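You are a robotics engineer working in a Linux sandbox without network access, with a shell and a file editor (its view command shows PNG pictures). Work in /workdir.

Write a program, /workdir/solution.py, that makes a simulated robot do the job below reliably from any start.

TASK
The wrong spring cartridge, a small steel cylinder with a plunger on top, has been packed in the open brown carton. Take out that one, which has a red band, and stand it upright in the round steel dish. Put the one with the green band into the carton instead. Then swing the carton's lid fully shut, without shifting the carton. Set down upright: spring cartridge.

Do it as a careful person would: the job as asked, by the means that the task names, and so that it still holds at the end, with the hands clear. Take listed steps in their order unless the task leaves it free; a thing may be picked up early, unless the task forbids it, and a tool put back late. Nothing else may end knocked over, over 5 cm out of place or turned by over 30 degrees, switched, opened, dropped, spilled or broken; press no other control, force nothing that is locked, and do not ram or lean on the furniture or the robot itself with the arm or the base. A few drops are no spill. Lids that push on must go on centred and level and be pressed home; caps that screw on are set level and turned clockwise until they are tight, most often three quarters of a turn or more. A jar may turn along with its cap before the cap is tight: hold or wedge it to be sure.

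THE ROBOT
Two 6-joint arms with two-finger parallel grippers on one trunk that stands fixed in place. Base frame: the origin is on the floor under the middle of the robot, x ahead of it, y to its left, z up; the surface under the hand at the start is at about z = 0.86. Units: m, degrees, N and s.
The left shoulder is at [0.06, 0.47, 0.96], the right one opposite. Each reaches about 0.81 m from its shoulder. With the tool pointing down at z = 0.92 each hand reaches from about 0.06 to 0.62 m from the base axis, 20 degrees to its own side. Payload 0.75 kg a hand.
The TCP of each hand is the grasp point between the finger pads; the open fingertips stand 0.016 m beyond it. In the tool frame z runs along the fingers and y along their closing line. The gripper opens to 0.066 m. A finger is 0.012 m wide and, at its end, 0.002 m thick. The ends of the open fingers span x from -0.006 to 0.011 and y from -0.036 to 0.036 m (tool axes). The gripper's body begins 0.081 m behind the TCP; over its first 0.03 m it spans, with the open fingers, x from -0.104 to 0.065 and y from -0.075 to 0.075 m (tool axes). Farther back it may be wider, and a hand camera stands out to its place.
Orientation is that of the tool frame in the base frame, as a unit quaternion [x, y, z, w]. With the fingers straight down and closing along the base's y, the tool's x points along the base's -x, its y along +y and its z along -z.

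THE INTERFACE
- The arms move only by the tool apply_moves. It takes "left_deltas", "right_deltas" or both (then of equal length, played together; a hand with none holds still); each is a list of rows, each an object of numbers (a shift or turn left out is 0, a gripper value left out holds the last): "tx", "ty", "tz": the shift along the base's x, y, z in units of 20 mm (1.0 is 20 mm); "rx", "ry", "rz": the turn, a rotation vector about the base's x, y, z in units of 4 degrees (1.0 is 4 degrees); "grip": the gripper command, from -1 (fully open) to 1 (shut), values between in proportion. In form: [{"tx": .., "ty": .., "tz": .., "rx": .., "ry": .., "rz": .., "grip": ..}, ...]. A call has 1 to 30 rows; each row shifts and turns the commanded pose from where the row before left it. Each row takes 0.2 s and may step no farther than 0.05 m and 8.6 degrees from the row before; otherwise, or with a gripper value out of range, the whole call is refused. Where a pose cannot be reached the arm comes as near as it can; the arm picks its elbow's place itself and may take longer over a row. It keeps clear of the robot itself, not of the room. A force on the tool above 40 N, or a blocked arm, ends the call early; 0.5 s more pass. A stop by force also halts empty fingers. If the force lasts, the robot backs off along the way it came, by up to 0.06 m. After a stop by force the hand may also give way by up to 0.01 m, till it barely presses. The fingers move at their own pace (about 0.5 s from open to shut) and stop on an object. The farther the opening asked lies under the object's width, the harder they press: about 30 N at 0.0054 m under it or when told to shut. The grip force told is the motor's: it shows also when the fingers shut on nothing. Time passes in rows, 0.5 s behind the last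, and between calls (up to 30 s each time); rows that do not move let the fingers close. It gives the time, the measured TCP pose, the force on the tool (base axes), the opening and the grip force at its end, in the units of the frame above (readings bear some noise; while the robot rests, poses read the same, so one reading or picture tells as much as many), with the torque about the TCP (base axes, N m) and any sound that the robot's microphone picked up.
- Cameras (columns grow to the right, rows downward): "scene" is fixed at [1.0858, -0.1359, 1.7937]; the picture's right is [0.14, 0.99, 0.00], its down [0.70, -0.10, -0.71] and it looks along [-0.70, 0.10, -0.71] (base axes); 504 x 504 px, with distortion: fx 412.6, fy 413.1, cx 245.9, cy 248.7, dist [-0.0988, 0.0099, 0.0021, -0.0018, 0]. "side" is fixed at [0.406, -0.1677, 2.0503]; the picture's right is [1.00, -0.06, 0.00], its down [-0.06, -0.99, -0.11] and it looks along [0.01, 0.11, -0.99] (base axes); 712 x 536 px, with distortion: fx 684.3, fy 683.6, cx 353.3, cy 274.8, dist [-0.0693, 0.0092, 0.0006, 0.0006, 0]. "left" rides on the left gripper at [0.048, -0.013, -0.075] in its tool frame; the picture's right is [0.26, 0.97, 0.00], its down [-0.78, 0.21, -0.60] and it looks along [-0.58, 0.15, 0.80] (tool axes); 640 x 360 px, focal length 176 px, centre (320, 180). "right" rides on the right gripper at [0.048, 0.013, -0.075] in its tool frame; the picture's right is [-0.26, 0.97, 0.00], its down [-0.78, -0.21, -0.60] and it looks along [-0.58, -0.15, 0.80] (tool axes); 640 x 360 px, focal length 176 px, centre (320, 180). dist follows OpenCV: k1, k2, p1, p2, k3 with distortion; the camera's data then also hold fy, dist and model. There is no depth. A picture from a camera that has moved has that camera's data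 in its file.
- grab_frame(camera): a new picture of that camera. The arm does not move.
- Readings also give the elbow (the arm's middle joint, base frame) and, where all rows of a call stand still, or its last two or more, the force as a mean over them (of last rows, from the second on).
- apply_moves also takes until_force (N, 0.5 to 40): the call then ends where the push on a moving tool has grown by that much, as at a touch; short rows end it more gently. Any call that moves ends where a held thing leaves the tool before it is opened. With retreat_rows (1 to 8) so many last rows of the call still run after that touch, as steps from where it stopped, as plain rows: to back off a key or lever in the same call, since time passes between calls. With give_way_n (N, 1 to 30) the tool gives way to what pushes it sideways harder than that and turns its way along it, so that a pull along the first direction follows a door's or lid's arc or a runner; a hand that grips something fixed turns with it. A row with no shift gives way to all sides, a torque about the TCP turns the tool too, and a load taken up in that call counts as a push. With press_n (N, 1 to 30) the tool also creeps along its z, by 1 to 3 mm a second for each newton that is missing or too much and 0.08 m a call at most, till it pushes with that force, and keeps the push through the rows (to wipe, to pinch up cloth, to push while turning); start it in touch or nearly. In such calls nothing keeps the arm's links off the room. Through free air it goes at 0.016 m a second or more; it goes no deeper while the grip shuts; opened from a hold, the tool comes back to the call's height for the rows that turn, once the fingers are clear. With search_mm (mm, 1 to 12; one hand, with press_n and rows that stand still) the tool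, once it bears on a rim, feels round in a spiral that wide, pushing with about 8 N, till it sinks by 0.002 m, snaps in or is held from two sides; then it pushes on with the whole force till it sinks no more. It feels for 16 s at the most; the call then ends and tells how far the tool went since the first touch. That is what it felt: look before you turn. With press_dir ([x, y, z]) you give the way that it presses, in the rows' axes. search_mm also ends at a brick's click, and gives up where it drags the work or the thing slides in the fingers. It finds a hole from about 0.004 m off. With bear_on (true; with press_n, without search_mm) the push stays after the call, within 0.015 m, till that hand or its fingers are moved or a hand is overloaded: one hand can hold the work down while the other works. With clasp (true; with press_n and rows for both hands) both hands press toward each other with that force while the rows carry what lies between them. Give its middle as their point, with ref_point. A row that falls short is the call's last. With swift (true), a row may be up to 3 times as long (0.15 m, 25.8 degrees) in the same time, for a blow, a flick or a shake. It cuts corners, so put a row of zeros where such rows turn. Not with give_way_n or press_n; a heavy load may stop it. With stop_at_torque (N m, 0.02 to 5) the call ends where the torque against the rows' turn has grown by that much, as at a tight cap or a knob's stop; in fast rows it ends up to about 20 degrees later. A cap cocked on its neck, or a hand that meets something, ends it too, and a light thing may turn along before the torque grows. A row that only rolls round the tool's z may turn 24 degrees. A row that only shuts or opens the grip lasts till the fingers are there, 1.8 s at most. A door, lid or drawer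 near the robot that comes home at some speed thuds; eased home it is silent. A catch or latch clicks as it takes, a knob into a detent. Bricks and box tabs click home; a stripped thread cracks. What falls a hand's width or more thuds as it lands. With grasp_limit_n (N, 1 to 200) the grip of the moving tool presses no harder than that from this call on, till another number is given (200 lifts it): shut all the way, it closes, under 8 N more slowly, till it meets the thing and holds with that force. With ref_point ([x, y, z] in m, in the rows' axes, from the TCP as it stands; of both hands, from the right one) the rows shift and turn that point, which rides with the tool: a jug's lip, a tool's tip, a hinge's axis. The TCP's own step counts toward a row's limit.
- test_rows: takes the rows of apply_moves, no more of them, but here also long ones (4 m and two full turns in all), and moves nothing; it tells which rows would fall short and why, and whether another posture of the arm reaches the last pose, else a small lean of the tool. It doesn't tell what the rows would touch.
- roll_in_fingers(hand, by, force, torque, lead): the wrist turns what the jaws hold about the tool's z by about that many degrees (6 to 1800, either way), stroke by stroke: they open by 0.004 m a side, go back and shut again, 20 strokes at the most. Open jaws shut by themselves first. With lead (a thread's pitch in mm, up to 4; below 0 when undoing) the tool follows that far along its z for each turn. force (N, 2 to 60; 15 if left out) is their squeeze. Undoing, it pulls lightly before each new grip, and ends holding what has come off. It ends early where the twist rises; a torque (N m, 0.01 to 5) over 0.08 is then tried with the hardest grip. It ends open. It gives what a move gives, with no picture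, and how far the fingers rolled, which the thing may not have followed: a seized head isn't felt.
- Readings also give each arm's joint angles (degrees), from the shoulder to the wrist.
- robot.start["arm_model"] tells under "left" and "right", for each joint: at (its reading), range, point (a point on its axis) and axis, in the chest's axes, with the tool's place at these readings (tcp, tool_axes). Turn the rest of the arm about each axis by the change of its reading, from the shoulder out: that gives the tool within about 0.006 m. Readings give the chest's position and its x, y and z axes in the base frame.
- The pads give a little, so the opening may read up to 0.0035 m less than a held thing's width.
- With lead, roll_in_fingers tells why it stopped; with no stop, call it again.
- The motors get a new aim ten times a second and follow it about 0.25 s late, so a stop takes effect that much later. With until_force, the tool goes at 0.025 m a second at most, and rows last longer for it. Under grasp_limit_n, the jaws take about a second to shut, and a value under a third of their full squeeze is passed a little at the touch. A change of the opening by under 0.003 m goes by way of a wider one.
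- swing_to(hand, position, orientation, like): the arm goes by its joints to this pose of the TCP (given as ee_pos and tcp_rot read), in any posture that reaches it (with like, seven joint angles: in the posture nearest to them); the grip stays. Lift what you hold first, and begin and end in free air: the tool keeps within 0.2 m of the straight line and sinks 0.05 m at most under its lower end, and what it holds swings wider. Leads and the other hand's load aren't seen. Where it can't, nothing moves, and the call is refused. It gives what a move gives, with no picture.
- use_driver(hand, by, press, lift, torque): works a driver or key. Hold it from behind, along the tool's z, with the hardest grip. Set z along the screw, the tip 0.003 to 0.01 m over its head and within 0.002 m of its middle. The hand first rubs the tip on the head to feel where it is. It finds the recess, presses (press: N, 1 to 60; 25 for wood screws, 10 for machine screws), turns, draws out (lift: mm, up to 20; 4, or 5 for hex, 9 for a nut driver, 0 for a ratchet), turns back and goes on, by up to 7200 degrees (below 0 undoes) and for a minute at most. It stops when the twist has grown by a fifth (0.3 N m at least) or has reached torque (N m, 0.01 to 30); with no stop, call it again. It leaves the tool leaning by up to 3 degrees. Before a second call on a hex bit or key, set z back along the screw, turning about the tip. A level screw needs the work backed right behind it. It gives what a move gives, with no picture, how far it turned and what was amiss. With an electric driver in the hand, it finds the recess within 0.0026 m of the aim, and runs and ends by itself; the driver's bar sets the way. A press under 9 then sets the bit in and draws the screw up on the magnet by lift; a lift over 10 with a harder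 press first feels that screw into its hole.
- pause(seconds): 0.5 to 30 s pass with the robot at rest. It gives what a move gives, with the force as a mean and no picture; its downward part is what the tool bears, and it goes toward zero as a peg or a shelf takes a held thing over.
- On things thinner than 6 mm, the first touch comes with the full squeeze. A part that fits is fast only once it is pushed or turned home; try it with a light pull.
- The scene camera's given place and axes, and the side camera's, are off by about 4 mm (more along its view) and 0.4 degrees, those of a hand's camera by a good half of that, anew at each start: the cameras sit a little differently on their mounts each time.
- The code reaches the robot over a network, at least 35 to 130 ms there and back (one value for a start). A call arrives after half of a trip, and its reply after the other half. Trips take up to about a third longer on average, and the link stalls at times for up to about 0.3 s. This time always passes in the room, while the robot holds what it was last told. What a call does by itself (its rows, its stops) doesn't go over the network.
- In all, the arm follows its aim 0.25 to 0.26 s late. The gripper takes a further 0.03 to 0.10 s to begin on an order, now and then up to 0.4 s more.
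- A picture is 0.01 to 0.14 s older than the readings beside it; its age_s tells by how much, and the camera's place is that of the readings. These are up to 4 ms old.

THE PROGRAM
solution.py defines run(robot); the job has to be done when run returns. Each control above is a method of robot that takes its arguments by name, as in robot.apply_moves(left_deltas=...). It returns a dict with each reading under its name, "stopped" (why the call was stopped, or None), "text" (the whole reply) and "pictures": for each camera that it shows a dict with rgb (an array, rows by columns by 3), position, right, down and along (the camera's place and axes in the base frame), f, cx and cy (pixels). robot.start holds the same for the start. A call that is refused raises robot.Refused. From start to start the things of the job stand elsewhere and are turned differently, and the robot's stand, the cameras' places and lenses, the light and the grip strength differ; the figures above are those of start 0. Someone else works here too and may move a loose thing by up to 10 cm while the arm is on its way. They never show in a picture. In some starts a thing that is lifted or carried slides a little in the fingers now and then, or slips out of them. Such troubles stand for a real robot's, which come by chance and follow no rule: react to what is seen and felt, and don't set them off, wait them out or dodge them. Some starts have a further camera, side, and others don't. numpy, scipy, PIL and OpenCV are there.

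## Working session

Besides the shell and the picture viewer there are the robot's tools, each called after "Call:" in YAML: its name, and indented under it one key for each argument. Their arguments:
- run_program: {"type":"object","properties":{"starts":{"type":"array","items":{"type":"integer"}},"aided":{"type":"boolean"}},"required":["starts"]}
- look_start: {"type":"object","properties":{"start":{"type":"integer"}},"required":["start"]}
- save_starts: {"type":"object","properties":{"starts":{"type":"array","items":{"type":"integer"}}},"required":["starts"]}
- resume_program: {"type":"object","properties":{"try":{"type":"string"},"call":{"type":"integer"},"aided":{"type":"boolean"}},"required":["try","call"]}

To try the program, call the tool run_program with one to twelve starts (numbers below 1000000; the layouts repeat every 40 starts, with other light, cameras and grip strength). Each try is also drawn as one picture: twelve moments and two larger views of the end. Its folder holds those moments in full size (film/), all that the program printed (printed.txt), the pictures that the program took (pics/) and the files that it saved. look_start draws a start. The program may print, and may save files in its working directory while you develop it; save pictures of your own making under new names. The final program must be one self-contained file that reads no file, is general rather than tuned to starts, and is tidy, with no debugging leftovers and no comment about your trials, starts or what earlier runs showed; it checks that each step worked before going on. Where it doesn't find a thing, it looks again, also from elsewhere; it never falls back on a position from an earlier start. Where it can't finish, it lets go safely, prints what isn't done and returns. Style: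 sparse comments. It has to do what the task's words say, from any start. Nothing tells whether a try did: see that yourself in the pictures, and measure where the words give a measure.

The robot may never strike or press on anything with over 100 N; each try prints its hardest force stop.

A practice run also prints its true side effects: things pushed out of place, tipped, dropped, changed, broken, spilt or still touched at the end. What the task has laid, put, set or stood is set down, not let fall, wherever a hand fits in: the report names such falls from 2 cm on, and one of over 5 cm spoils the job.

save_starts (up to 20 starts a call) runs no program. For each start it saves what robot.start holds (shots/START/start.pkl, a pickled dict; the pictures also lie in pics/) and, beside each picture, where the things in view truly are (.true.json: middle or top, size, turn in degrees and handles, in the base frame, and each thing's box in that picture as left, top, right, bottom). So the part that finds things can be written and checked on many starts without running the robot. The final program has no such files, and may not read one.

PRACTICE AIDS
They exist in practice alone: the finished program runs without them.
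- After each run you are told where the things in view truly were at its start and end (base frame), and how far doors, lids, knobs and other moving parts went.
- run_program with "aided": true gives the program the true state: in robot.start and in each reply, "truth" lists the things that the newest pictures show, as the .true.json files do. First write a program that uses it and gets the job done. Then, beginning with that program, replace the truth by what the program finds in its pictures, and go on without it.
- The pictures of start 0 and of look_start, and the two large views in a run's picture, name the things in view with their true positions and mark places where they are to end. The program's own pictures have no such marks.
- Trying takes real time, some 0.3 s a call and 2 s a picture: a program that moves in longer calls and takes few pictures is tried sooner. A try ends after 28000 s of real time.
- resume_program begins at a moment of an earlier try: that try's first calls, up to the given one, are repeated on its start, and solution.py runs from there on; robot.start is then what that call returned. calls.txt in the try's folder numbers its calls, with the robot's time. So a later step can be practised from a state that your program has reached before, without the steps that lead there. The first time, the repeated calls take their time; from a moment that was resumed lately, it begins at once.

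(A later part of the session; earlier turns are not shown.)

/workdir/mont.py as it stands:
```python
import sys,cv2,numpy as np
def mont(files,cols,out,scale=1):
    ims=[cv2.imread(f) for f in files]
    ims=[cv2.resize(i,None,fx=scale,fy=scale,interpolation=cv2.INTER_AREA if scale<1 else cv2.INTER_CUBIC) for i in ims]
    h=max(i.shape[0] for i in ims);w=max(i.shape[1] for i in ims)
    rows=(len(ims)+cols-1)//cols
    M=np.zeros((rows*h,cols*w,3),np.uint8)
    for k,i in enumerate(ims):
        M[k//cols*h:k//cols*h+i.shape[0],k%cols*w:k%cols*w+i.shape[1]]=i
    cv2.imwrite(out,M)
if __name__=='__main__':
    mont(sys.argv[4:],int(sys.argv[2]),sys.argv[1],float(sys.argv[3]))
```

View /workdir/v/a.png

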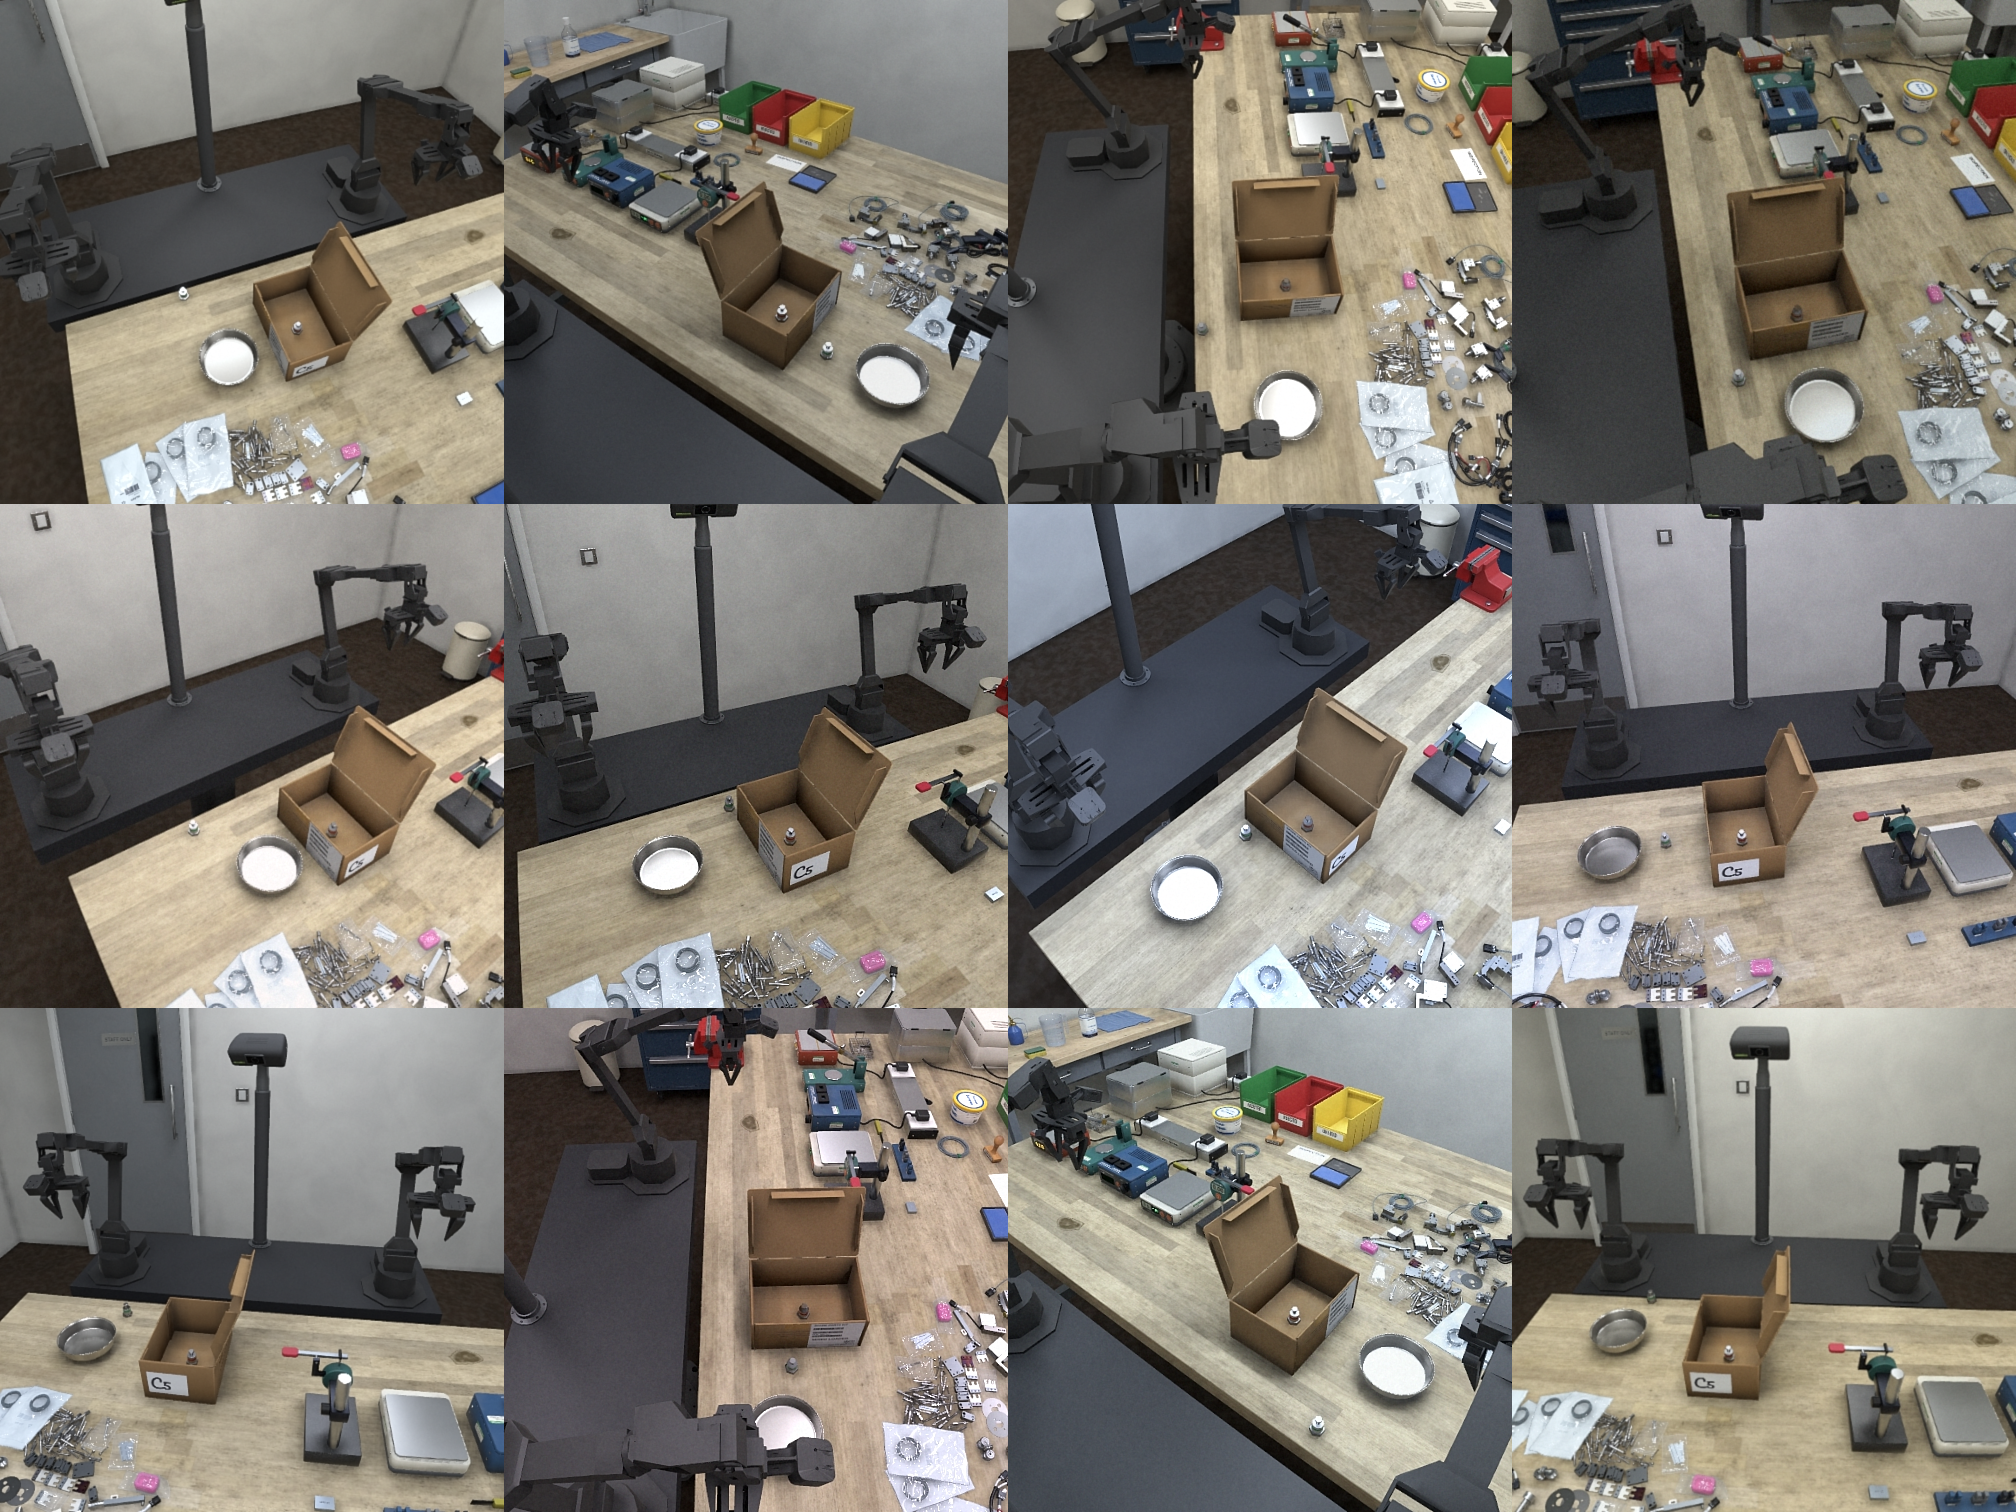

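View /workdir/v/b.png

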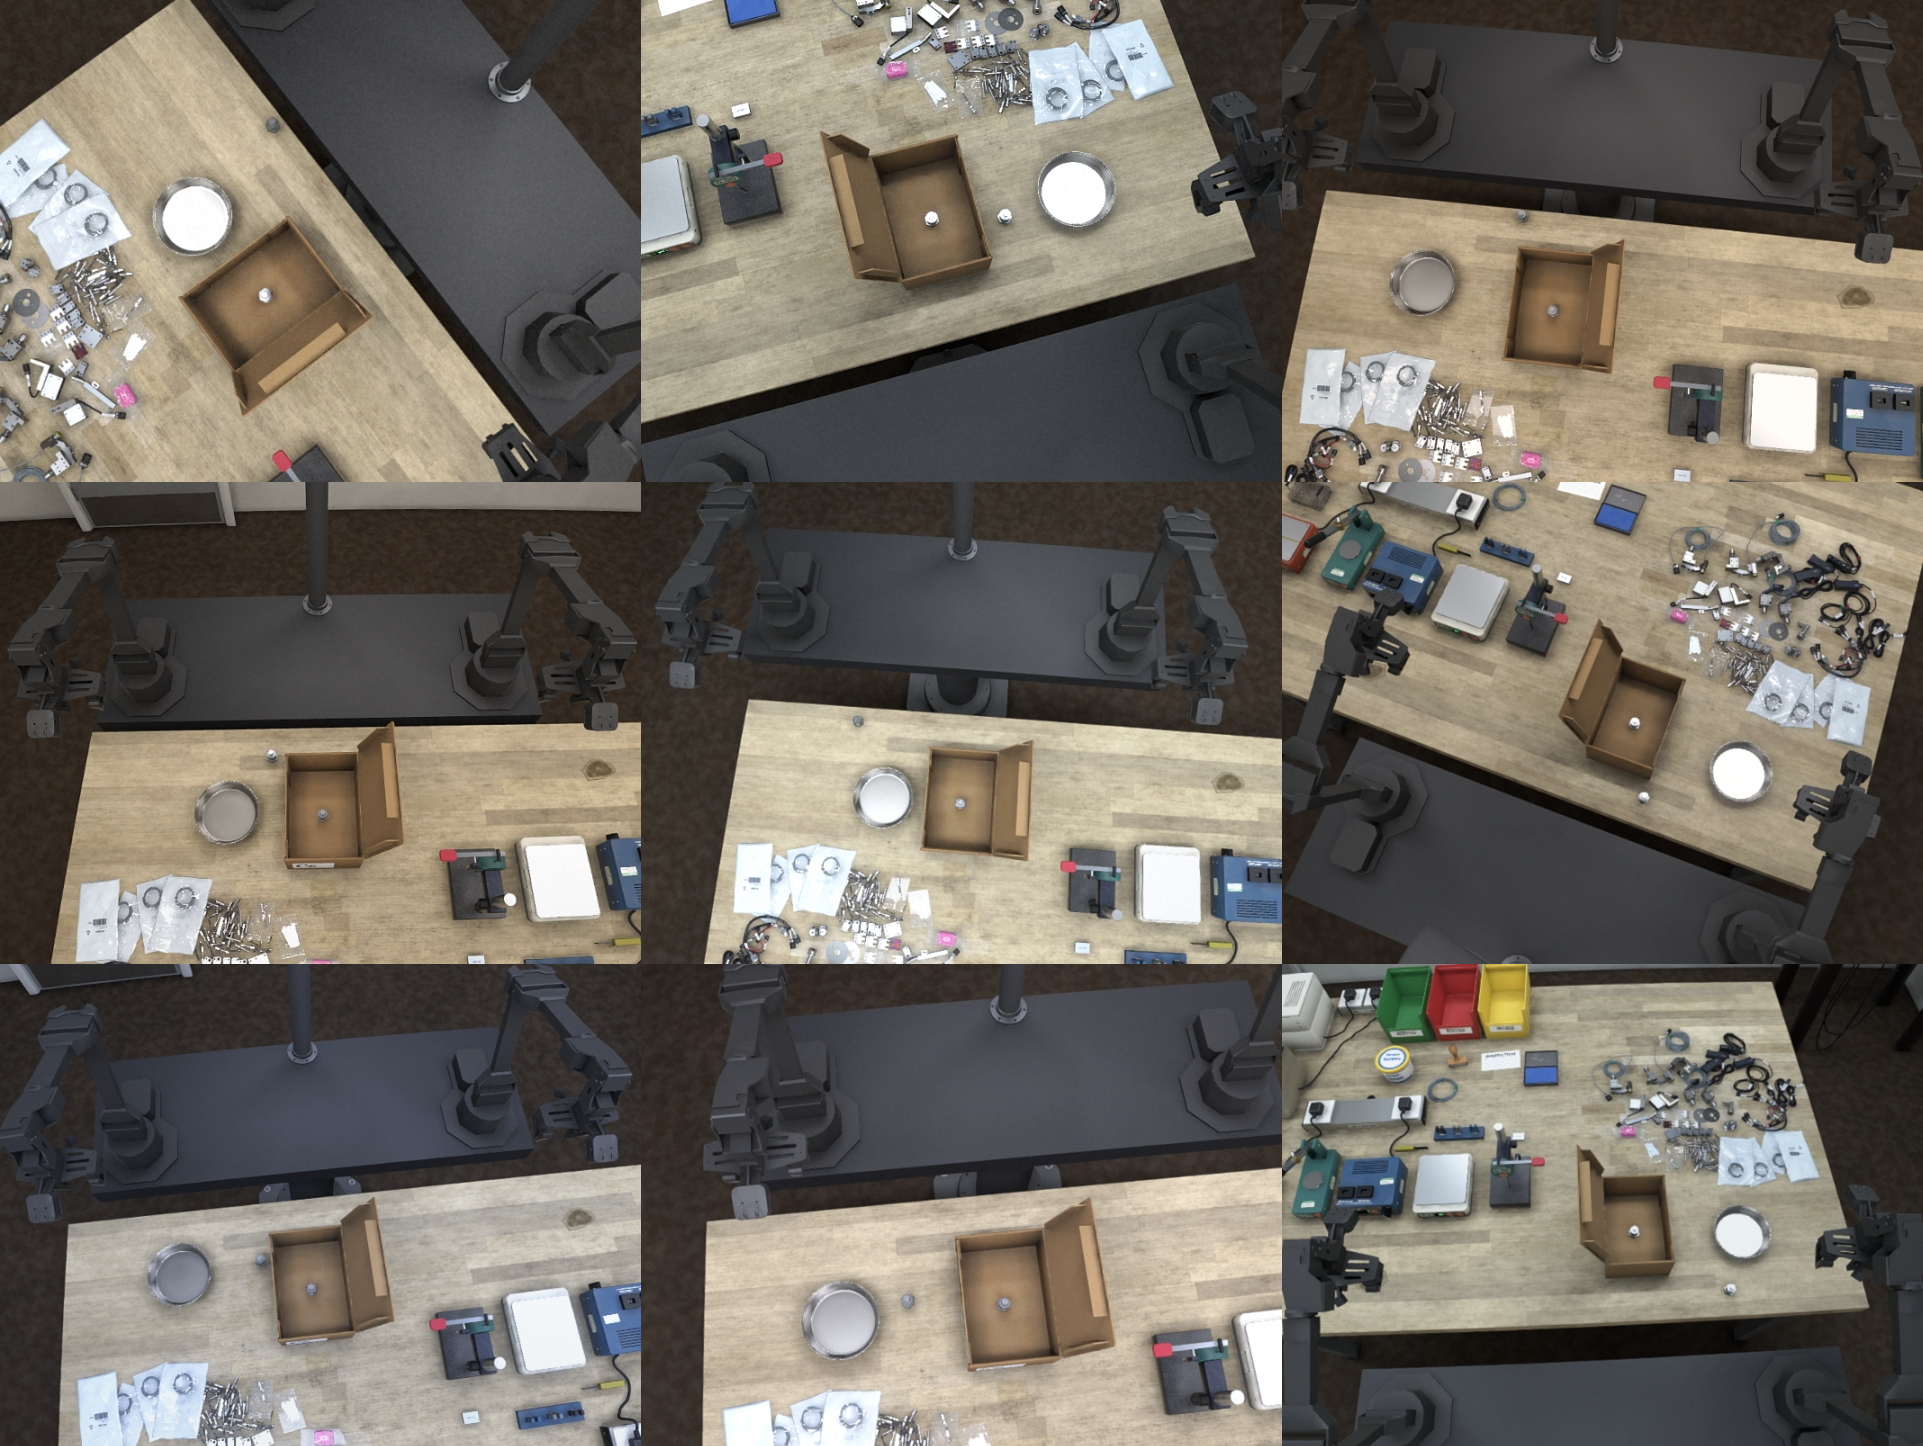

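```bash
cd /workdir; cat > crop.py <<'E'
import json,cv2,numpy as np
out=[]
for s,c in [(2,'scene'),(6,'scene'),(8,'scene'),(4,'scene'),(11,'scene'),(10,'side')]:
    th=json.load(open(f'shots/{s}/pics/000_{c}.true.json'))['things']
    b=np.array([x['box'] for x in th if x['name'] in('parts carton','carton lid')])
    cx=(b[:,0].min()+b[:,2].max())//2;cy=(b[:,1].min()+b[:,3].max())//2
    im=cv2.imread(f'shots/{s}/pics/000_{c}.png')
    im=cv2.copyMakeBorder(im,120,120,120,120,0)
    out.append(cv2.resize(im[cy+10:cy+230,cx+10:cx+230],None,fx=3,fy=3,interpolation=cv2.INTER_CUBIC))
cv2.imwrite('v/a.png',np.vstack([np.hstack(out[:3]),np.hstack(out[3:])]))
E
python3 crop.py; cat shots/1/pics/000_side.true.json; echo; cat shots/1/pics/000_right.true.json
```

```text
{"time_s": 0.0, "things": [{"name": "spring cartridge", "centre": [0.45, 0.051, 0.876], "size": [0.026, 0.03, 0.027], "yaw": -90.0, "tilt": 0, "foot_top_z": [0.863, 0.89], "box": [288, 320, 304, 337]}, {"name": "dish", "top": [0.47, -0.15, 0.874], "size": [0.094, 0.094], "yaw": -90.0}, {"name": "spring cartridge", "centre": [0.24, -0.209, 0.873], "size": [0.026, 0.03, 0.027], "yaw": 157.0, "tilt": 0, "foot_top_z": [0.86, 0.887], "box": [295, 130, 312, 148]}, {"name": "parts carton", "centre": [0.45, 0.05, 0.916], "size": [0.242, 0.166, 0.112], "yaw": 0.0, "tilt": 0, "foot_top_z": [0.86, 0.972], "box": [198, 239, 383, 413]}, {"name": "carton lid", "centre": [0.45, 0.161, 1.054], "handles": [[0.45, 0.19, 1.13]], "moves": "turns", "axis": [-1.0, 0.0, 0.0], "pivot": [0.329, 0.133, 0.974], "now": 110.1, "shut_open": [0.0, 175.0], "box": [256, 320, 415, 463]}, {"name": "carton tuck flap", "centre": [0.45, 0.177, 1.128], "moves": "turns", "axis": [1.0, 0.0, 0.0], "pivot": [0.329, 0.187, 1.125], "now": -4.0, "shut_open":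 [-4.0, 35.0], "box": [286, 358, 385, 439]}, {"name": "lifting lever", "centre": [0.579, 0.321, 1.044], "handles": [[0.579, 0.288, 1.044]], "moves": "turns", "axis": [1.0, 0.0, 0.0], "pivot": [0.579, 0.34, 1.044], "now": 0.0, "shut_open": [0.0, 30.0], "box": [302, 500, 352, 558]}, {"name": "gauge zero key", "centre": [0.579, 0.385, 0.985], "handles": [[0.578, 0.385, 0.985]], "moves": "slides", "axis": [1.0, 0.0, 0.0], "now": -0.0, "shut_open": [0.0, 0.002], "box": [350, 548, 358, 558]}, {"name": "gauge spindle", "centre": [0.589, 0.385, 0.998], "moves": "slides", "axis": [0.0, 0.0, 1.0], "now": -0.0, "shut_open": [0.0, 0.03]}, {"name": "cartridge plunger", "centre": [0.24, -0.209, 0.892], "handles": [[0.24, -0.209, 0.9]], "moves": "slides", "axis": [0.0, 0.0, -1.0], "now": -0.0, "shut_open": [0.0, 0.009], "box": [298, 130, 306, 138]}, {"name": "height gauge", "centre": [0.615, 0.385, 0.967], "size": [0.11, 0.15, 0.215], "yaw": -90.0, "tilt": 0, "foot_top_z": [0.86, 1.075], "box": [280, 492, 391, 558]}, {"name": "counting scale", "centre": [0.61, 0.57, 0.886], "size": [0.15, 0.18, 0.052], "yaw": -90.0, "tilt": 0, "foot_top_z": [0.86, 0.912]}, {"name": "tester power switch", "centre": [0.528, 0.72, 0.895], "handles": [[0.523, 0.72, 0.895]], "moves": "turns", "axis": [1.0, 0.0, 0.0], "pivot": [0.535, 0.72, 0.895], "now": -35.0, "shut_open": [-35.0, 35.0]}, {"name": "bagged timing belt", "centre": [0.627, -0.458, 0.865], "size": [0.07, 0.094, 0.009], "yaw": 6.0, "tilt": 0, "foot_top_z": [0.86, 0.869], "box": [19, 130, 80, 192]}]}
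{"time_s": 0.0, "things": [{"name": "spring cartridge", "centre": [0.45, 0.051, 0.876], "size": [0.026, 0.03, 0.027], "yaw": -90.0, "tilt": 0, "foot_top_z": [0.863, 0.89]}, {"name": "dish", "top": [0.47, -0.15, 0.874], "size": [0.094, 0.094], "yaw": -90.0}, {"name": "spring cartridge", "centre": [0.24, -0.209, 0.873], "size": [0.026, 0.03, 0.027], "yaw": 157.0, "tilt": 0, "foot_top_z": [0.86, 0.887]}, {"name": "parts carton", "centre": [0.45, 0.05, 0.916], "size": [0.242, 0.166, 0.112], "yaw": 0.0, "tilt": 0, "foot_top_z": [0.86, 0.972], "box": [539, 5, 640, 136]}, {"name": "carton lid", "centre": [0.45, 0.161, 1.054], "handles": [[0.45, 0.19, 1.13]], "moves": "turns", "axis": [-1.0, 0.0, 0.0], "pivot": [0.329, 0.133, 0.974], "now": 110.1, "shut_open": [0.0, 175.0]}, {"name": "carton tuck flap", "centre": [0.45, 0.177, 1.128], "moves": "turns", "axis": [1.0, 0.0, 0.0], "pivot": [0.329, 0.187, 1.125], "now": -4.0, "shut_open": [-4.0, 35.0]}, {"name": "lifting lever", "centre": [0.579, 0.321, 1.044], "handles": [[0.579, 0.288, 1.044]], "moves": "turns", "axis": [1.0, 0.0, 0.0], "pivot": [0.579, 0.34, 1.044], "now": 0.0, "shut_open": [0.0, 30.0]}, {"name": "gauge zero key", "centre": [0.579, 0.385, 0.985], "handles": [[0.578, 0.385, 0.985]], "moves": "slides", "axis": [1.0, 0.0, 0.0], "now": -0.0, "shut_open": [0.0, 0.002]}, {"name": "gauge spindle", "centre": [0.589, 0.385, 0.998], "moves": "slides", "axis": [0.0, 0.0, 1.0], "now": -0.0, "shut_open": [0.0, 0.03]}, {"name": "cartridge plunger", "centre": [0.24, -0.209, 0.892], "handles": [[0.24, -0.209, 0.9]], "moves": "slides", "axis": [0.0, 0.0, -1.0], "now": -0.0, "shut_open": [0.0, 0.009]}, {"name": "height gauge", "centre": [0.615, 0.385, 0.967], "size": [0.11, 0.15, 0.215], "yaw": -90.0, "tilt": 0, "foot_top_z": [0.86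, 1.075]}, {"name": "counting scale", "centre": [0.61, 0.57, 0.886], "size": [0.15, 0.18, 0.052], "yaw": -90.0, "tilt": 0, "foot_top_z": [0.86, 0.912]}, {"name": "tester power switch", "centre": [0.528, 0.72, 0.895], "handles": [[0.523, 0.72, 0.895]], "moves": "turns", "axis": [1.0, 0.0, 0.0], "pivot": [0.535, 0.72, 0.895], "now": -35.0, "shut_open": [-35.0, 35.0]}, {"name": "bagged timing belt", "centre": [0.627, -0.458, 0.865], "size": [0.07, 0.094, 0.009], "yaw": 6.0, "tilt": 0, "foot_top_z": [0.86, 0.869], "box": [335, 191, 373, 216]}]}
```

View /workdir/v/a.png

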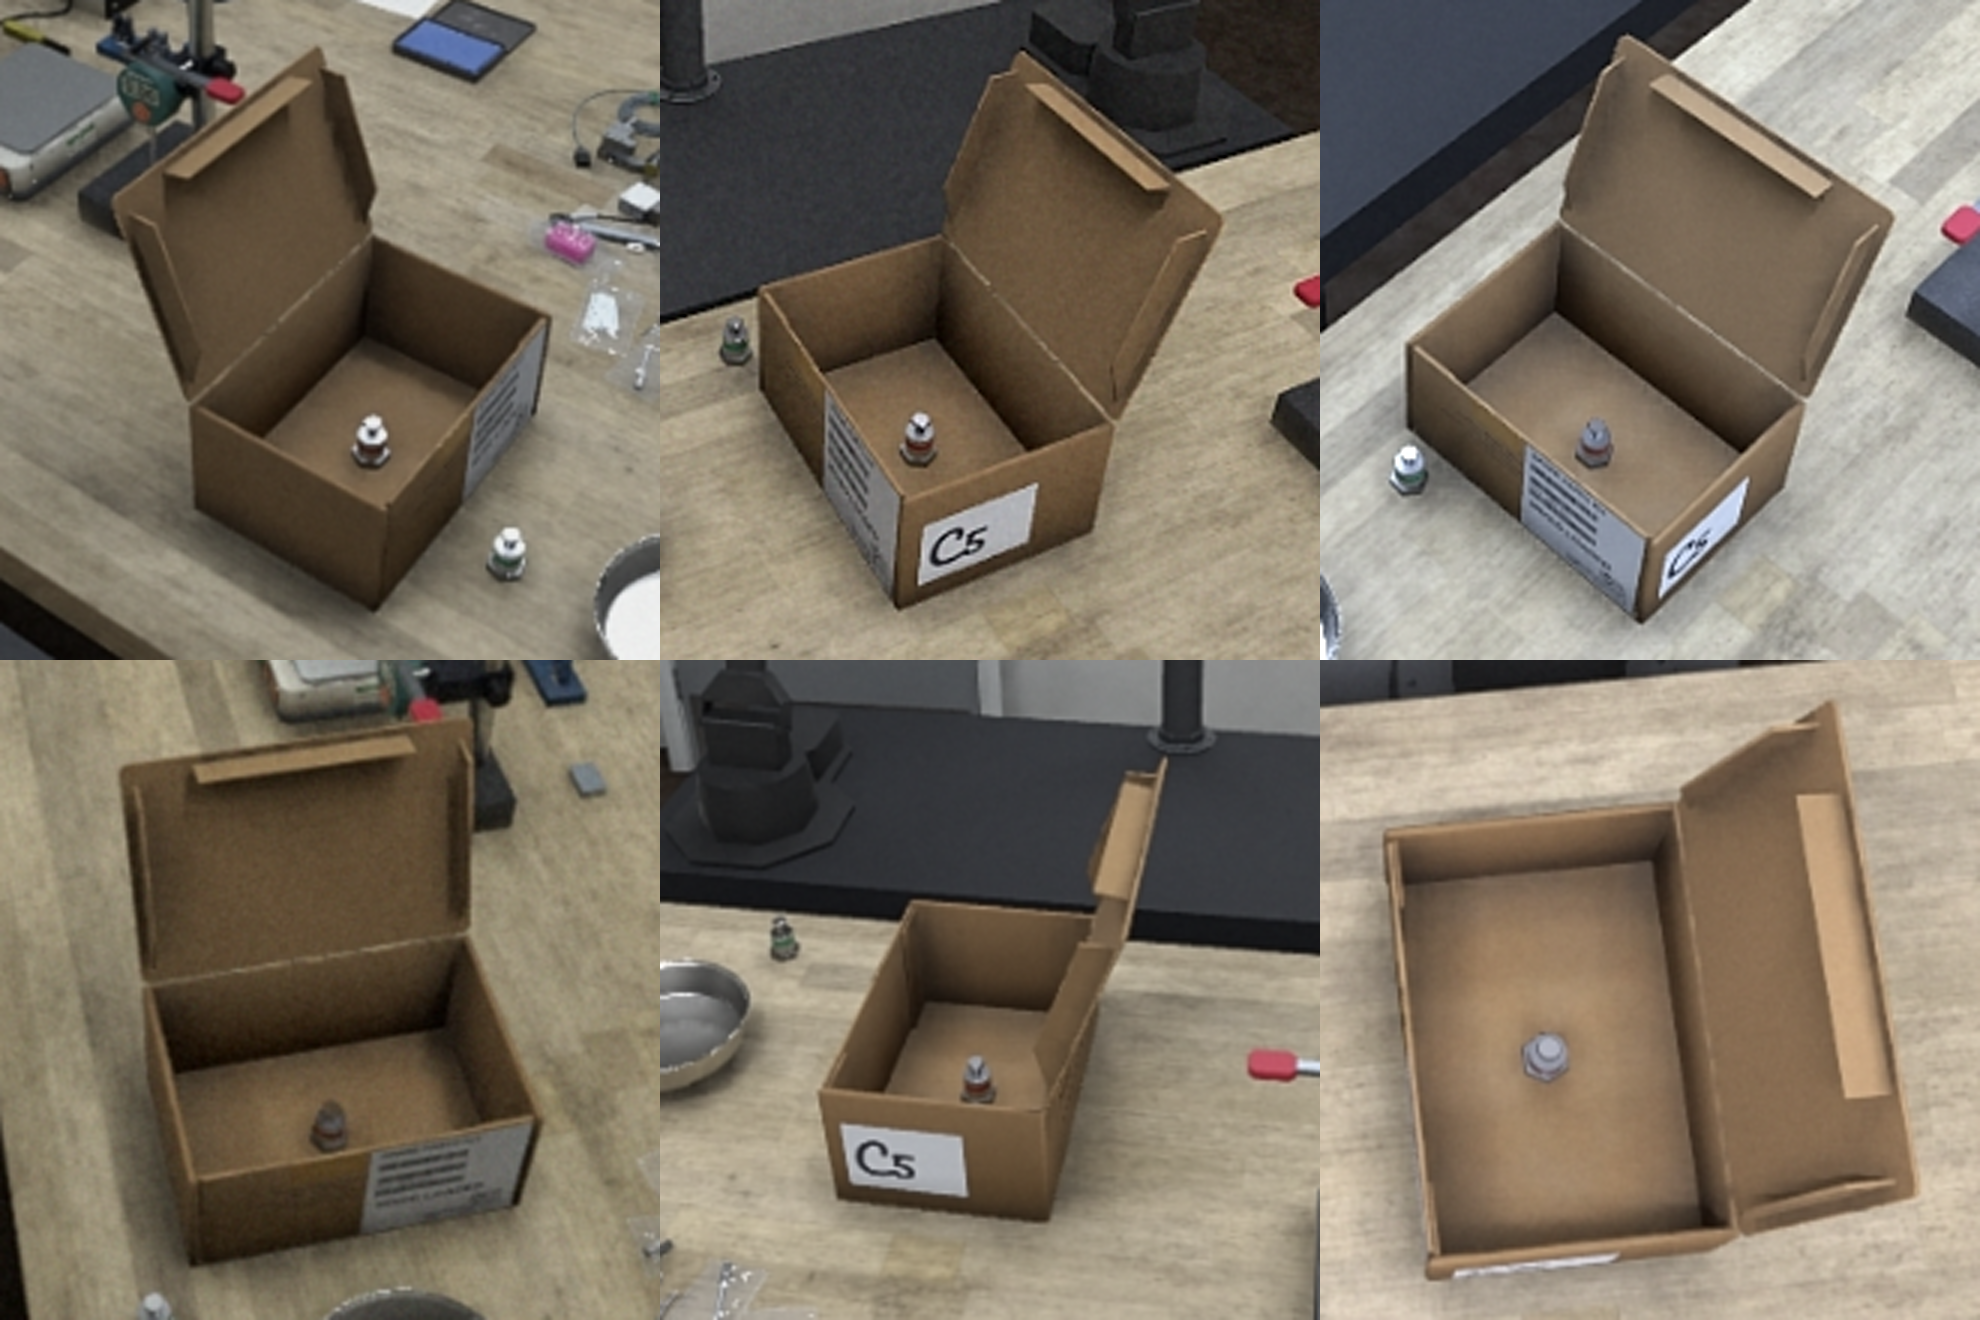

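```bash
cd /workdir; cat > solution.py <<'E'
import numpy as np, pickle
from scipy.spatial.transform import Rotation as Rot
LOG=[]
def pose(r,h): return np.array(r[h+'_ee_pos']),Rot.from_quat(r[h+'_tcp_rot'])
def rows(p0,R0,p1,R1,step=0.04,ang=8,grip=None):
    d=p1-p0; w=(R1*R0.inv()).as_rotvec(degrees=True)
    n=max(1,int(np.ceil(max(np.linalg.norm(d)/step,np.linalg.norm(w)/ang))))
    row=dict(zip(('tx','ty','tz','rx','ry','rz'),map(float,np.r_[d/n/0.02,w/n/4])))
    if grip is not None: row['grip']=grip
    return [dict(row) for _ in range(n)]
def frame(z,y):
    z=np.array(z,float);z/=np.linalg.norm(z);y=np.array(y,float);y-=z*(y@z);y/=np.linalg.norm(y)
    return Rot.from_matrix(np.c_[np.cross(y,z),y,z])
def run(robot):
    cmd={h:pose(robot.start,h) for h in('left','right')}
    def go(h,p,R,grip=None):
        p=np.array(p,float)
        rs=rows(*cmd[h],p,R,grip=grip)+[{},{}]
        for i in range(0,len(rs),30):
            r=robot.apply_moves(**{h+'_deltas':rs[i:i+30]})
        cmd[h]=(p,R)
        q,Q=pose(r,h)
        print(h,p,'err',((q-p)*1000).round(1),(Q*R.inv()).as_rotvec(degrees=True).round(1),r['stopped'],r[h+'_wrist_force'],r[h+'_joint angles'],list(r['pictures']))
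        return r
    def snap(*cs):
        for c in cs:
            r=robot.grab_frame(camera=c); LOG.append(r)
        return r
    print(robot.start.get('truth'))
    r=go('right',[0.28,-0.2,1.2],cmd['right'][1]); print(r['text'])
    for k in range(3): go('right',*cmd['right'])
    r=go('left',[0.28,0.0,1.28],frame([0,-1,0.45],[1,0,0]))
    r=snap('left','scene','right'); print(r['text'])
    for a in (45,90,135,180):
        go('right',[0.28,-0.2,1.2],Rot.from_euler('z',a-0.1 if a<170 else 165,degrees=True)*frame([0,0,-1],[0,1,0]))
        snap('left','right')
    go('right',[0.28,-0.2,1.2],frame([0,0,-1],[0,1,0]))
    go('right',[0.28,-0.2,1.2],Rot.from_euler('z',-90,degrees=True)*frame([0,0,-1],[0,1,0]))
    snap('left')
    go('right',*cmd['right'],grip=1);go('right',*cmd['right'])
    snap('left','right')
    pickle.dump(LOG,open('log.pkl','wb'))
E
```

```text
(no output)
```

Call:
run_program:
  starts: [0]
  aided: true

```text
start 0: the program ran to its end; ended at 32 s after 27 calls; force stops 0; side effects: none; picture: runs/003_start0/film.png
truly, at the start (base frame, m): spring cartridge middle [0.5, -0.099, 0.876], turned -90.0 degrees; dish top [0.494, -0.302, 0.874], turned -1.0 degrees; spring cartridge middle [0.364, -0.324, 0.873], turned -138.0 degrees; parts carton middle [0.5, -0.1, 0.916], turned 0.0 degrees; carton lid middle [0.5, 0.011, 1.054], turned to 110.1 degrees (shut 0.0, open 175.0); cartridge plunger middle [0.364, -0.324, 0.892], slid to -0.0 (shut 0.0, open 0.009); steel parts dish middle [0.494, -0.302, 0.881], turned -1.0 degrees; tare key middle [0.57, 0.396, 0.888], slid to -0.0 (shut 0.0, open 0.002); sample key middle [0.57, 0.37, 0.888], slid to -0.0 (shut 0.0, open 0.002); tester power switch middle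 [0.578, 0.57, 0.895], turned to -35.0 degrees (shut -35.0, open 35.0); gauge zero key middle [0.629, 0.235, 0.985], slid to -0.0 (shut 0.0, open 0.002); gauge spindle middle [0.639, 0.235, 0.998], slid to -0.0 (shut 0.0, open 0.03)
truly, at the end (base frame, m): spring cartridge middle [0.5, -0.099, 0.876], turned -90.0 degrees; dish top [0.494, -0.302, 0.874], turned -1.0 degrees; spring cartridge middle [0.364, -0.324, 0.873], turned -138.0 degrees; parts carton middle [0.5, -0.1, 0.916], turned 0.0 degrees; carton lid middle [0.5, 0.011, 1.054], turned to 110.1 degrees (shut 0.0, open 175.0); carton tuck flap middle [0.5, 0.027, 1.128], turned to -4.0 degrees (shut -4.0, open 35.0); cartridge plunger middle [0.364, -0.324, 0.892], slid to -0.0 (shut 0.0, open 0.009); cartridge plunger middle [0.5, -0.099, 0.895], slid to -0.0 (shut 0.0, open 0.009); steel parts dish middle [0.494, -0.302, 0.881], turned -1.0 degrees; lifting lever middle [0.629, 0.171, 1.044], turned to 0.0 degrees (shut 0.0, open 30.0)
truly, parts that move: carton lid turns from 0 (shut) to 175 (open) degrees: 110.1 at the start, 110.1 to 110.1 on the way, 110.1 at the end; cartridge plunger slides from 0 (shut) to 9 (open) mm: -0 at the start, -0 to -0 on the way, -0 at the end; tare key slides from 0 (shut) to 2 (open) mm: -0 at the start, -0 to -0 on the way, -0 at the end; sample key slides from 0 (shut) to 2 (open) mm: -0 at the start, -0 to -0 on the way, -0 at the end; tester power switch turns from -35 (shut) to 35 (open) degrees: -35 at the start, -35 to -35 on the way, -35 at the end; gauge zero key slides from 0 (shut) to 2 (open) mm: -0 at the start, -0 to -0 on the way, -0 at the end; gauge spindle slides from 0 (shut) to 30 (open) mm: -0 at the start, -0 to -0 on the way, -0 at the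 end; carton tuck flap turns from -4 (shut) to 35 (open) degrees: -4 at the start, -4 to -4 on the way, -4 at the end
.5] [50.7, 5.9, 0.0, 54.5, 0.0, 119.9, 50.5] []
t: 2.4
left_ee_pos: [0.3, 0.4704, 1.1577]
left_tcp_rot: [0.0, 1.0, 0.0, -0.003]
left_wrist_force: [-0.4, -0.3, -0.7]
left_mean force: [-0.46, -1.06, -1.22]
left_ft_torque: [0.04, -0.23, -0.01]
left_finger_gap: 0.0659
left_gripper_force: 0.0
left_joint angles: [-0.1, -19.3, 0.0, 90.9, 0.0, 108.9, -0.1]
left_elbow: [0.0171, 0.47, 1.263]
right_ee_pos: [0.2816, -0.1994, 1.2003]
right_tcp_rot: [-0.002, 1.0, -0.003, -0.002]
right_wrist_force: [-9.9, -13.7, -18.5]
right_mean force: [-9.48, -12.0, -16.22]
right_ft_torque: [0.38, -0.22, 0.08]
right_finger_gap: 0.0659
right_gripper_force: 0.1
right_joint angles: [50.7, 5.9, 0.0, 54.5, 0.0, 119.9, 50.5]
right_elbow: [0.117, -0.3999, 1.2519]
right joints allow a turn about the tool's z of: [120.0, -220.0]
chest position: [0.0001, 0.0, 0.9599]
chest axes: [[1.0, 0.0, 0.0], [0.0, 1.0, 0.0], [0.0, 0.0, 1.0]]
right [ 0.28 -0.2   1.2 ] err [1.6 0.7 0.5] [-0.5 -0.2  0. ] None [-9.1, -13.4, -16.2] [50.7, 6.0, 0.0, 54.5, 0.0, 119.9, 50.5] []
right [ 0.28 -0.2   1.2 ] err [1.6 0.8 0.6] [-0.5 -0.2  0. ] None [-8.7, -12.3, -14.9] [50.7, 6.0, 0.0, 54.4, 0.0, 119.9, 50.5] []
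right [ 0.28 -0.2   1.2 ] err [1.6 0.9 0.8] [-0.5 -0.3  0. ] None [-8.1, -10.5, -12.6] [50.7, 6.0, 0.0, 54.4, 0.0, 120.0, 50.5] []
left [0.28 0.   1.28] err [ 1.  -1.7 -4.8] [0.3 0.7 0. ] None [-9.2, 10.8, -3.7] [52.7, 2.0, 0.0, 100.2, 134.9, 51.1, -130.2] []
taken
right [ 0.28 -0.2   1.2 ] err [ 2.1  3.  -3. ] [-0.4  0.3 -0.5] None [6.0, 8.1, 10.1] [50.9, 6.1, 0.0, 55.1, 0.0, 119.4, 6.4] []
right [ 0.28 -0.2   1.2 ] err [ 1.9  3.5 -4.7] [-0.4  0.6 -0.2] None [-4.6, -5.1, -9.0] [50.8, 6.0, 0.0, 55.5, 0.2, 119.2, -38.8] []
right [ 0.28 -0.2   1.2 ] err [ 0.9  2.3 -2.9] [-0.2  1.1 -0.3] None [-4.1, -3.5, -6.1] [50.6, 6.0, 0.0, 55.1, 0.8, 119.7, -83.7] []
right [ 0.28 -0.2   1.2 ] err [ 0.5  1.  -2.6] [-0.5  1.1 -0.2] None [-3.6, -3.3, -3.9] [50.6, 6.0, 0.0, 55.1, 0.6, 120.0, -114.1] []
right [ 0.28 -0.2   1.2 ] err [ 1.   2.2 -3.2] [-1.1  0.   0. ] None [-8.1, -10.6, -16.2] [51.3, 6.0, 0.0, 55.2, -0.7, 119.6, 50.9] []
right [ 0.28 -0.2   1.2 ] err [-0.1  0.9 -0.9] [-1.5  0.4 -0. ] None [-7.7, -10.0, -12.9] [51.3, 6.3, 0.0, 54.3, -0.7, 120.7, 140.9] []
right [ 0.28 -0.2   1.2 ] err [ 0.2  0.9 -0.9] [-1.3  0.5 -0.2] None [-5.7, -7.8, -9.0] [51.1, 6.3, 0.0, 54.3, -0.5, 120.7, 140.9] []
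right [ 0.28 -0.2   1.2 ] err [ 0.2  1.  -0.8] [-1.3  0.5 -0.2] None [-5.1, -6.6, -8.9] [51.1, 6.4, 0.0, 54.2, -0.5, 120.7, 140.9] []
```

```bash
cd /workdir; ls runs/003_start0 runs/003_start0/*/; cat runs/003_start0/calls.txt | cut -c1-200 | head; python3 mont.py v/a.png 3 1 runs/003_start0/pics/*_left.png runs/003_start0/pics/*_right.png; python3 -c "
import pickle
L=pickle.load(open('runs/003_start0/log.pkl','rb'))
print(L[0].keys()); print(L[0]['truth'])
"
```

```text
runs/003_start0:
calls.txt
film
film.png
log.pkl
pics
printed.txt
solution.py

runs/003_start0/film/:
00_0s.png
01_6s.png
02_6s.png
03_11s.png
04_11s.png
05_18s.png
06_18s.png
07_25s.png
08_25s.png
09_31s.png
10_31s.png
11_32s.png

runs/003_start0/pics/:
000_left.json
000_left.png
000_right.json
000_right.png
000_scene.json
000_scene.png
000_side.json
000_side.png
007_left.json
007_left.png
008_scene.json
008_scene.png
009_right.json
009_right.png
011_left.json
011_left.png
012_right.json
012_right.png
014_left.json
014_left.png
015_right.json
015_right.png
018_left.json
018_left.png
019_right.json
019_right.png
021_left.json
021_left.png
022_right.json
022_right.png
026_left.json
026_left.png
030_left.json
030_left.png
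031_right.json
031_right.png
1 2.4 s apply_moves
2 3.6 s apply_moves
3 4.8 s apply_moves
4 6.0 s apply_moves
5 10.4 s apply_moves
6 10.5 s grab_frame
7 10.6 s grab_frame
8 10.7 s grab_frame
9 12.9 s apply_moves
10 13.0 s grab_frame
dict_keys(['stopped', 'text', 'taken', 'truth', 'pictures'])
[{'name': 'spring cartridge', 'centre': [0.5, -0.099, 0.876], 'size': [0.026, 0.03, 0.027], 'yaw': -90.0, 'tilt': 0, 'foot_top_z': [0.863, 0.89]}, {'name': 'dish', 'top': [0.494, -0.302, 0.874], 'size': [0.094, 0.094], 'yaw': -1.0}, {'name': 'spring cartridge', 'centre': [0.364, -0.324, 0.873], 'size': [0.026, 0.03, 0.027], 'yaw': -138.0, 'tilt': 0, 'foot_top_z': [0.86, 0.887]}, {'name': 'parts carton', 'centre': [0.5, -0.1, 0.916], 'size': [0.242, 0.166, 0.112], 'yaw': 0.0, 'tilt': 0, 'foot_top_z': [0.86, 0.972]}, {'name': 'carton lid', 'centre': [0.5, 0.011, 1.054], 'handles': [[0.5, 0.04, 1.13]], 'moves': 'turns', 'axis': [-1.0, 0.0, 0.0], 'pivot': [0.379, -0.017, 0.974], 'now': 110.1, 'shut_open': [0.0, 175.0]}, {'name': 'carton tuck flap', 'centre': [0.5, 0.027, 1.128], 'moves': 'turns', 'axis': [1.0, 0.0, 0.0], 'pivot': [0.379, 0.037, 1.125], 'now': -4.0, 'shut_open': [-4.0, 35.0]}, {'name': 'cartridge plunger', 'centre': [0.364, -0.324, 0.892], 'handles': [[0.364, -0.324, 0.9]], 'moves': 'slides', 'axis': [0.0, 0.0, -1.0], 'now': -0.0, 'shut_open': [0.0, 0.009]}, {'name': 'cartridge plunger', 'centre': [0.5, -0.099, 0.895], 'handles': [[0.5, -0.099, 0.903]], 'moves': 'slides', 'axis': [0.0, 0.0, -1.0], 'now': -0.0, 'shut_open': [0.0, 0.009]}, {'name': 'steel parts dish', 'centre': [0.494, -0.302, 0.881], 'size': [0.15, 0.146, 0.042], 'yaw': -1.0, 'tilt': 0, 'foot_top_z': [0.86, 0.902]}, {'name': 'lifting lever', 'centre': [0.629, 0.171, 1.044], 'handles': [[0.629, 0.138, 1.044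]], 'moves': 'turns', 'axis': [1.0, 0.0, 0.0], 'pivot': [0.629, 0.19, 1.044], 'now': 0.0, 'shut_open': [0.0, 30.0]}]
```

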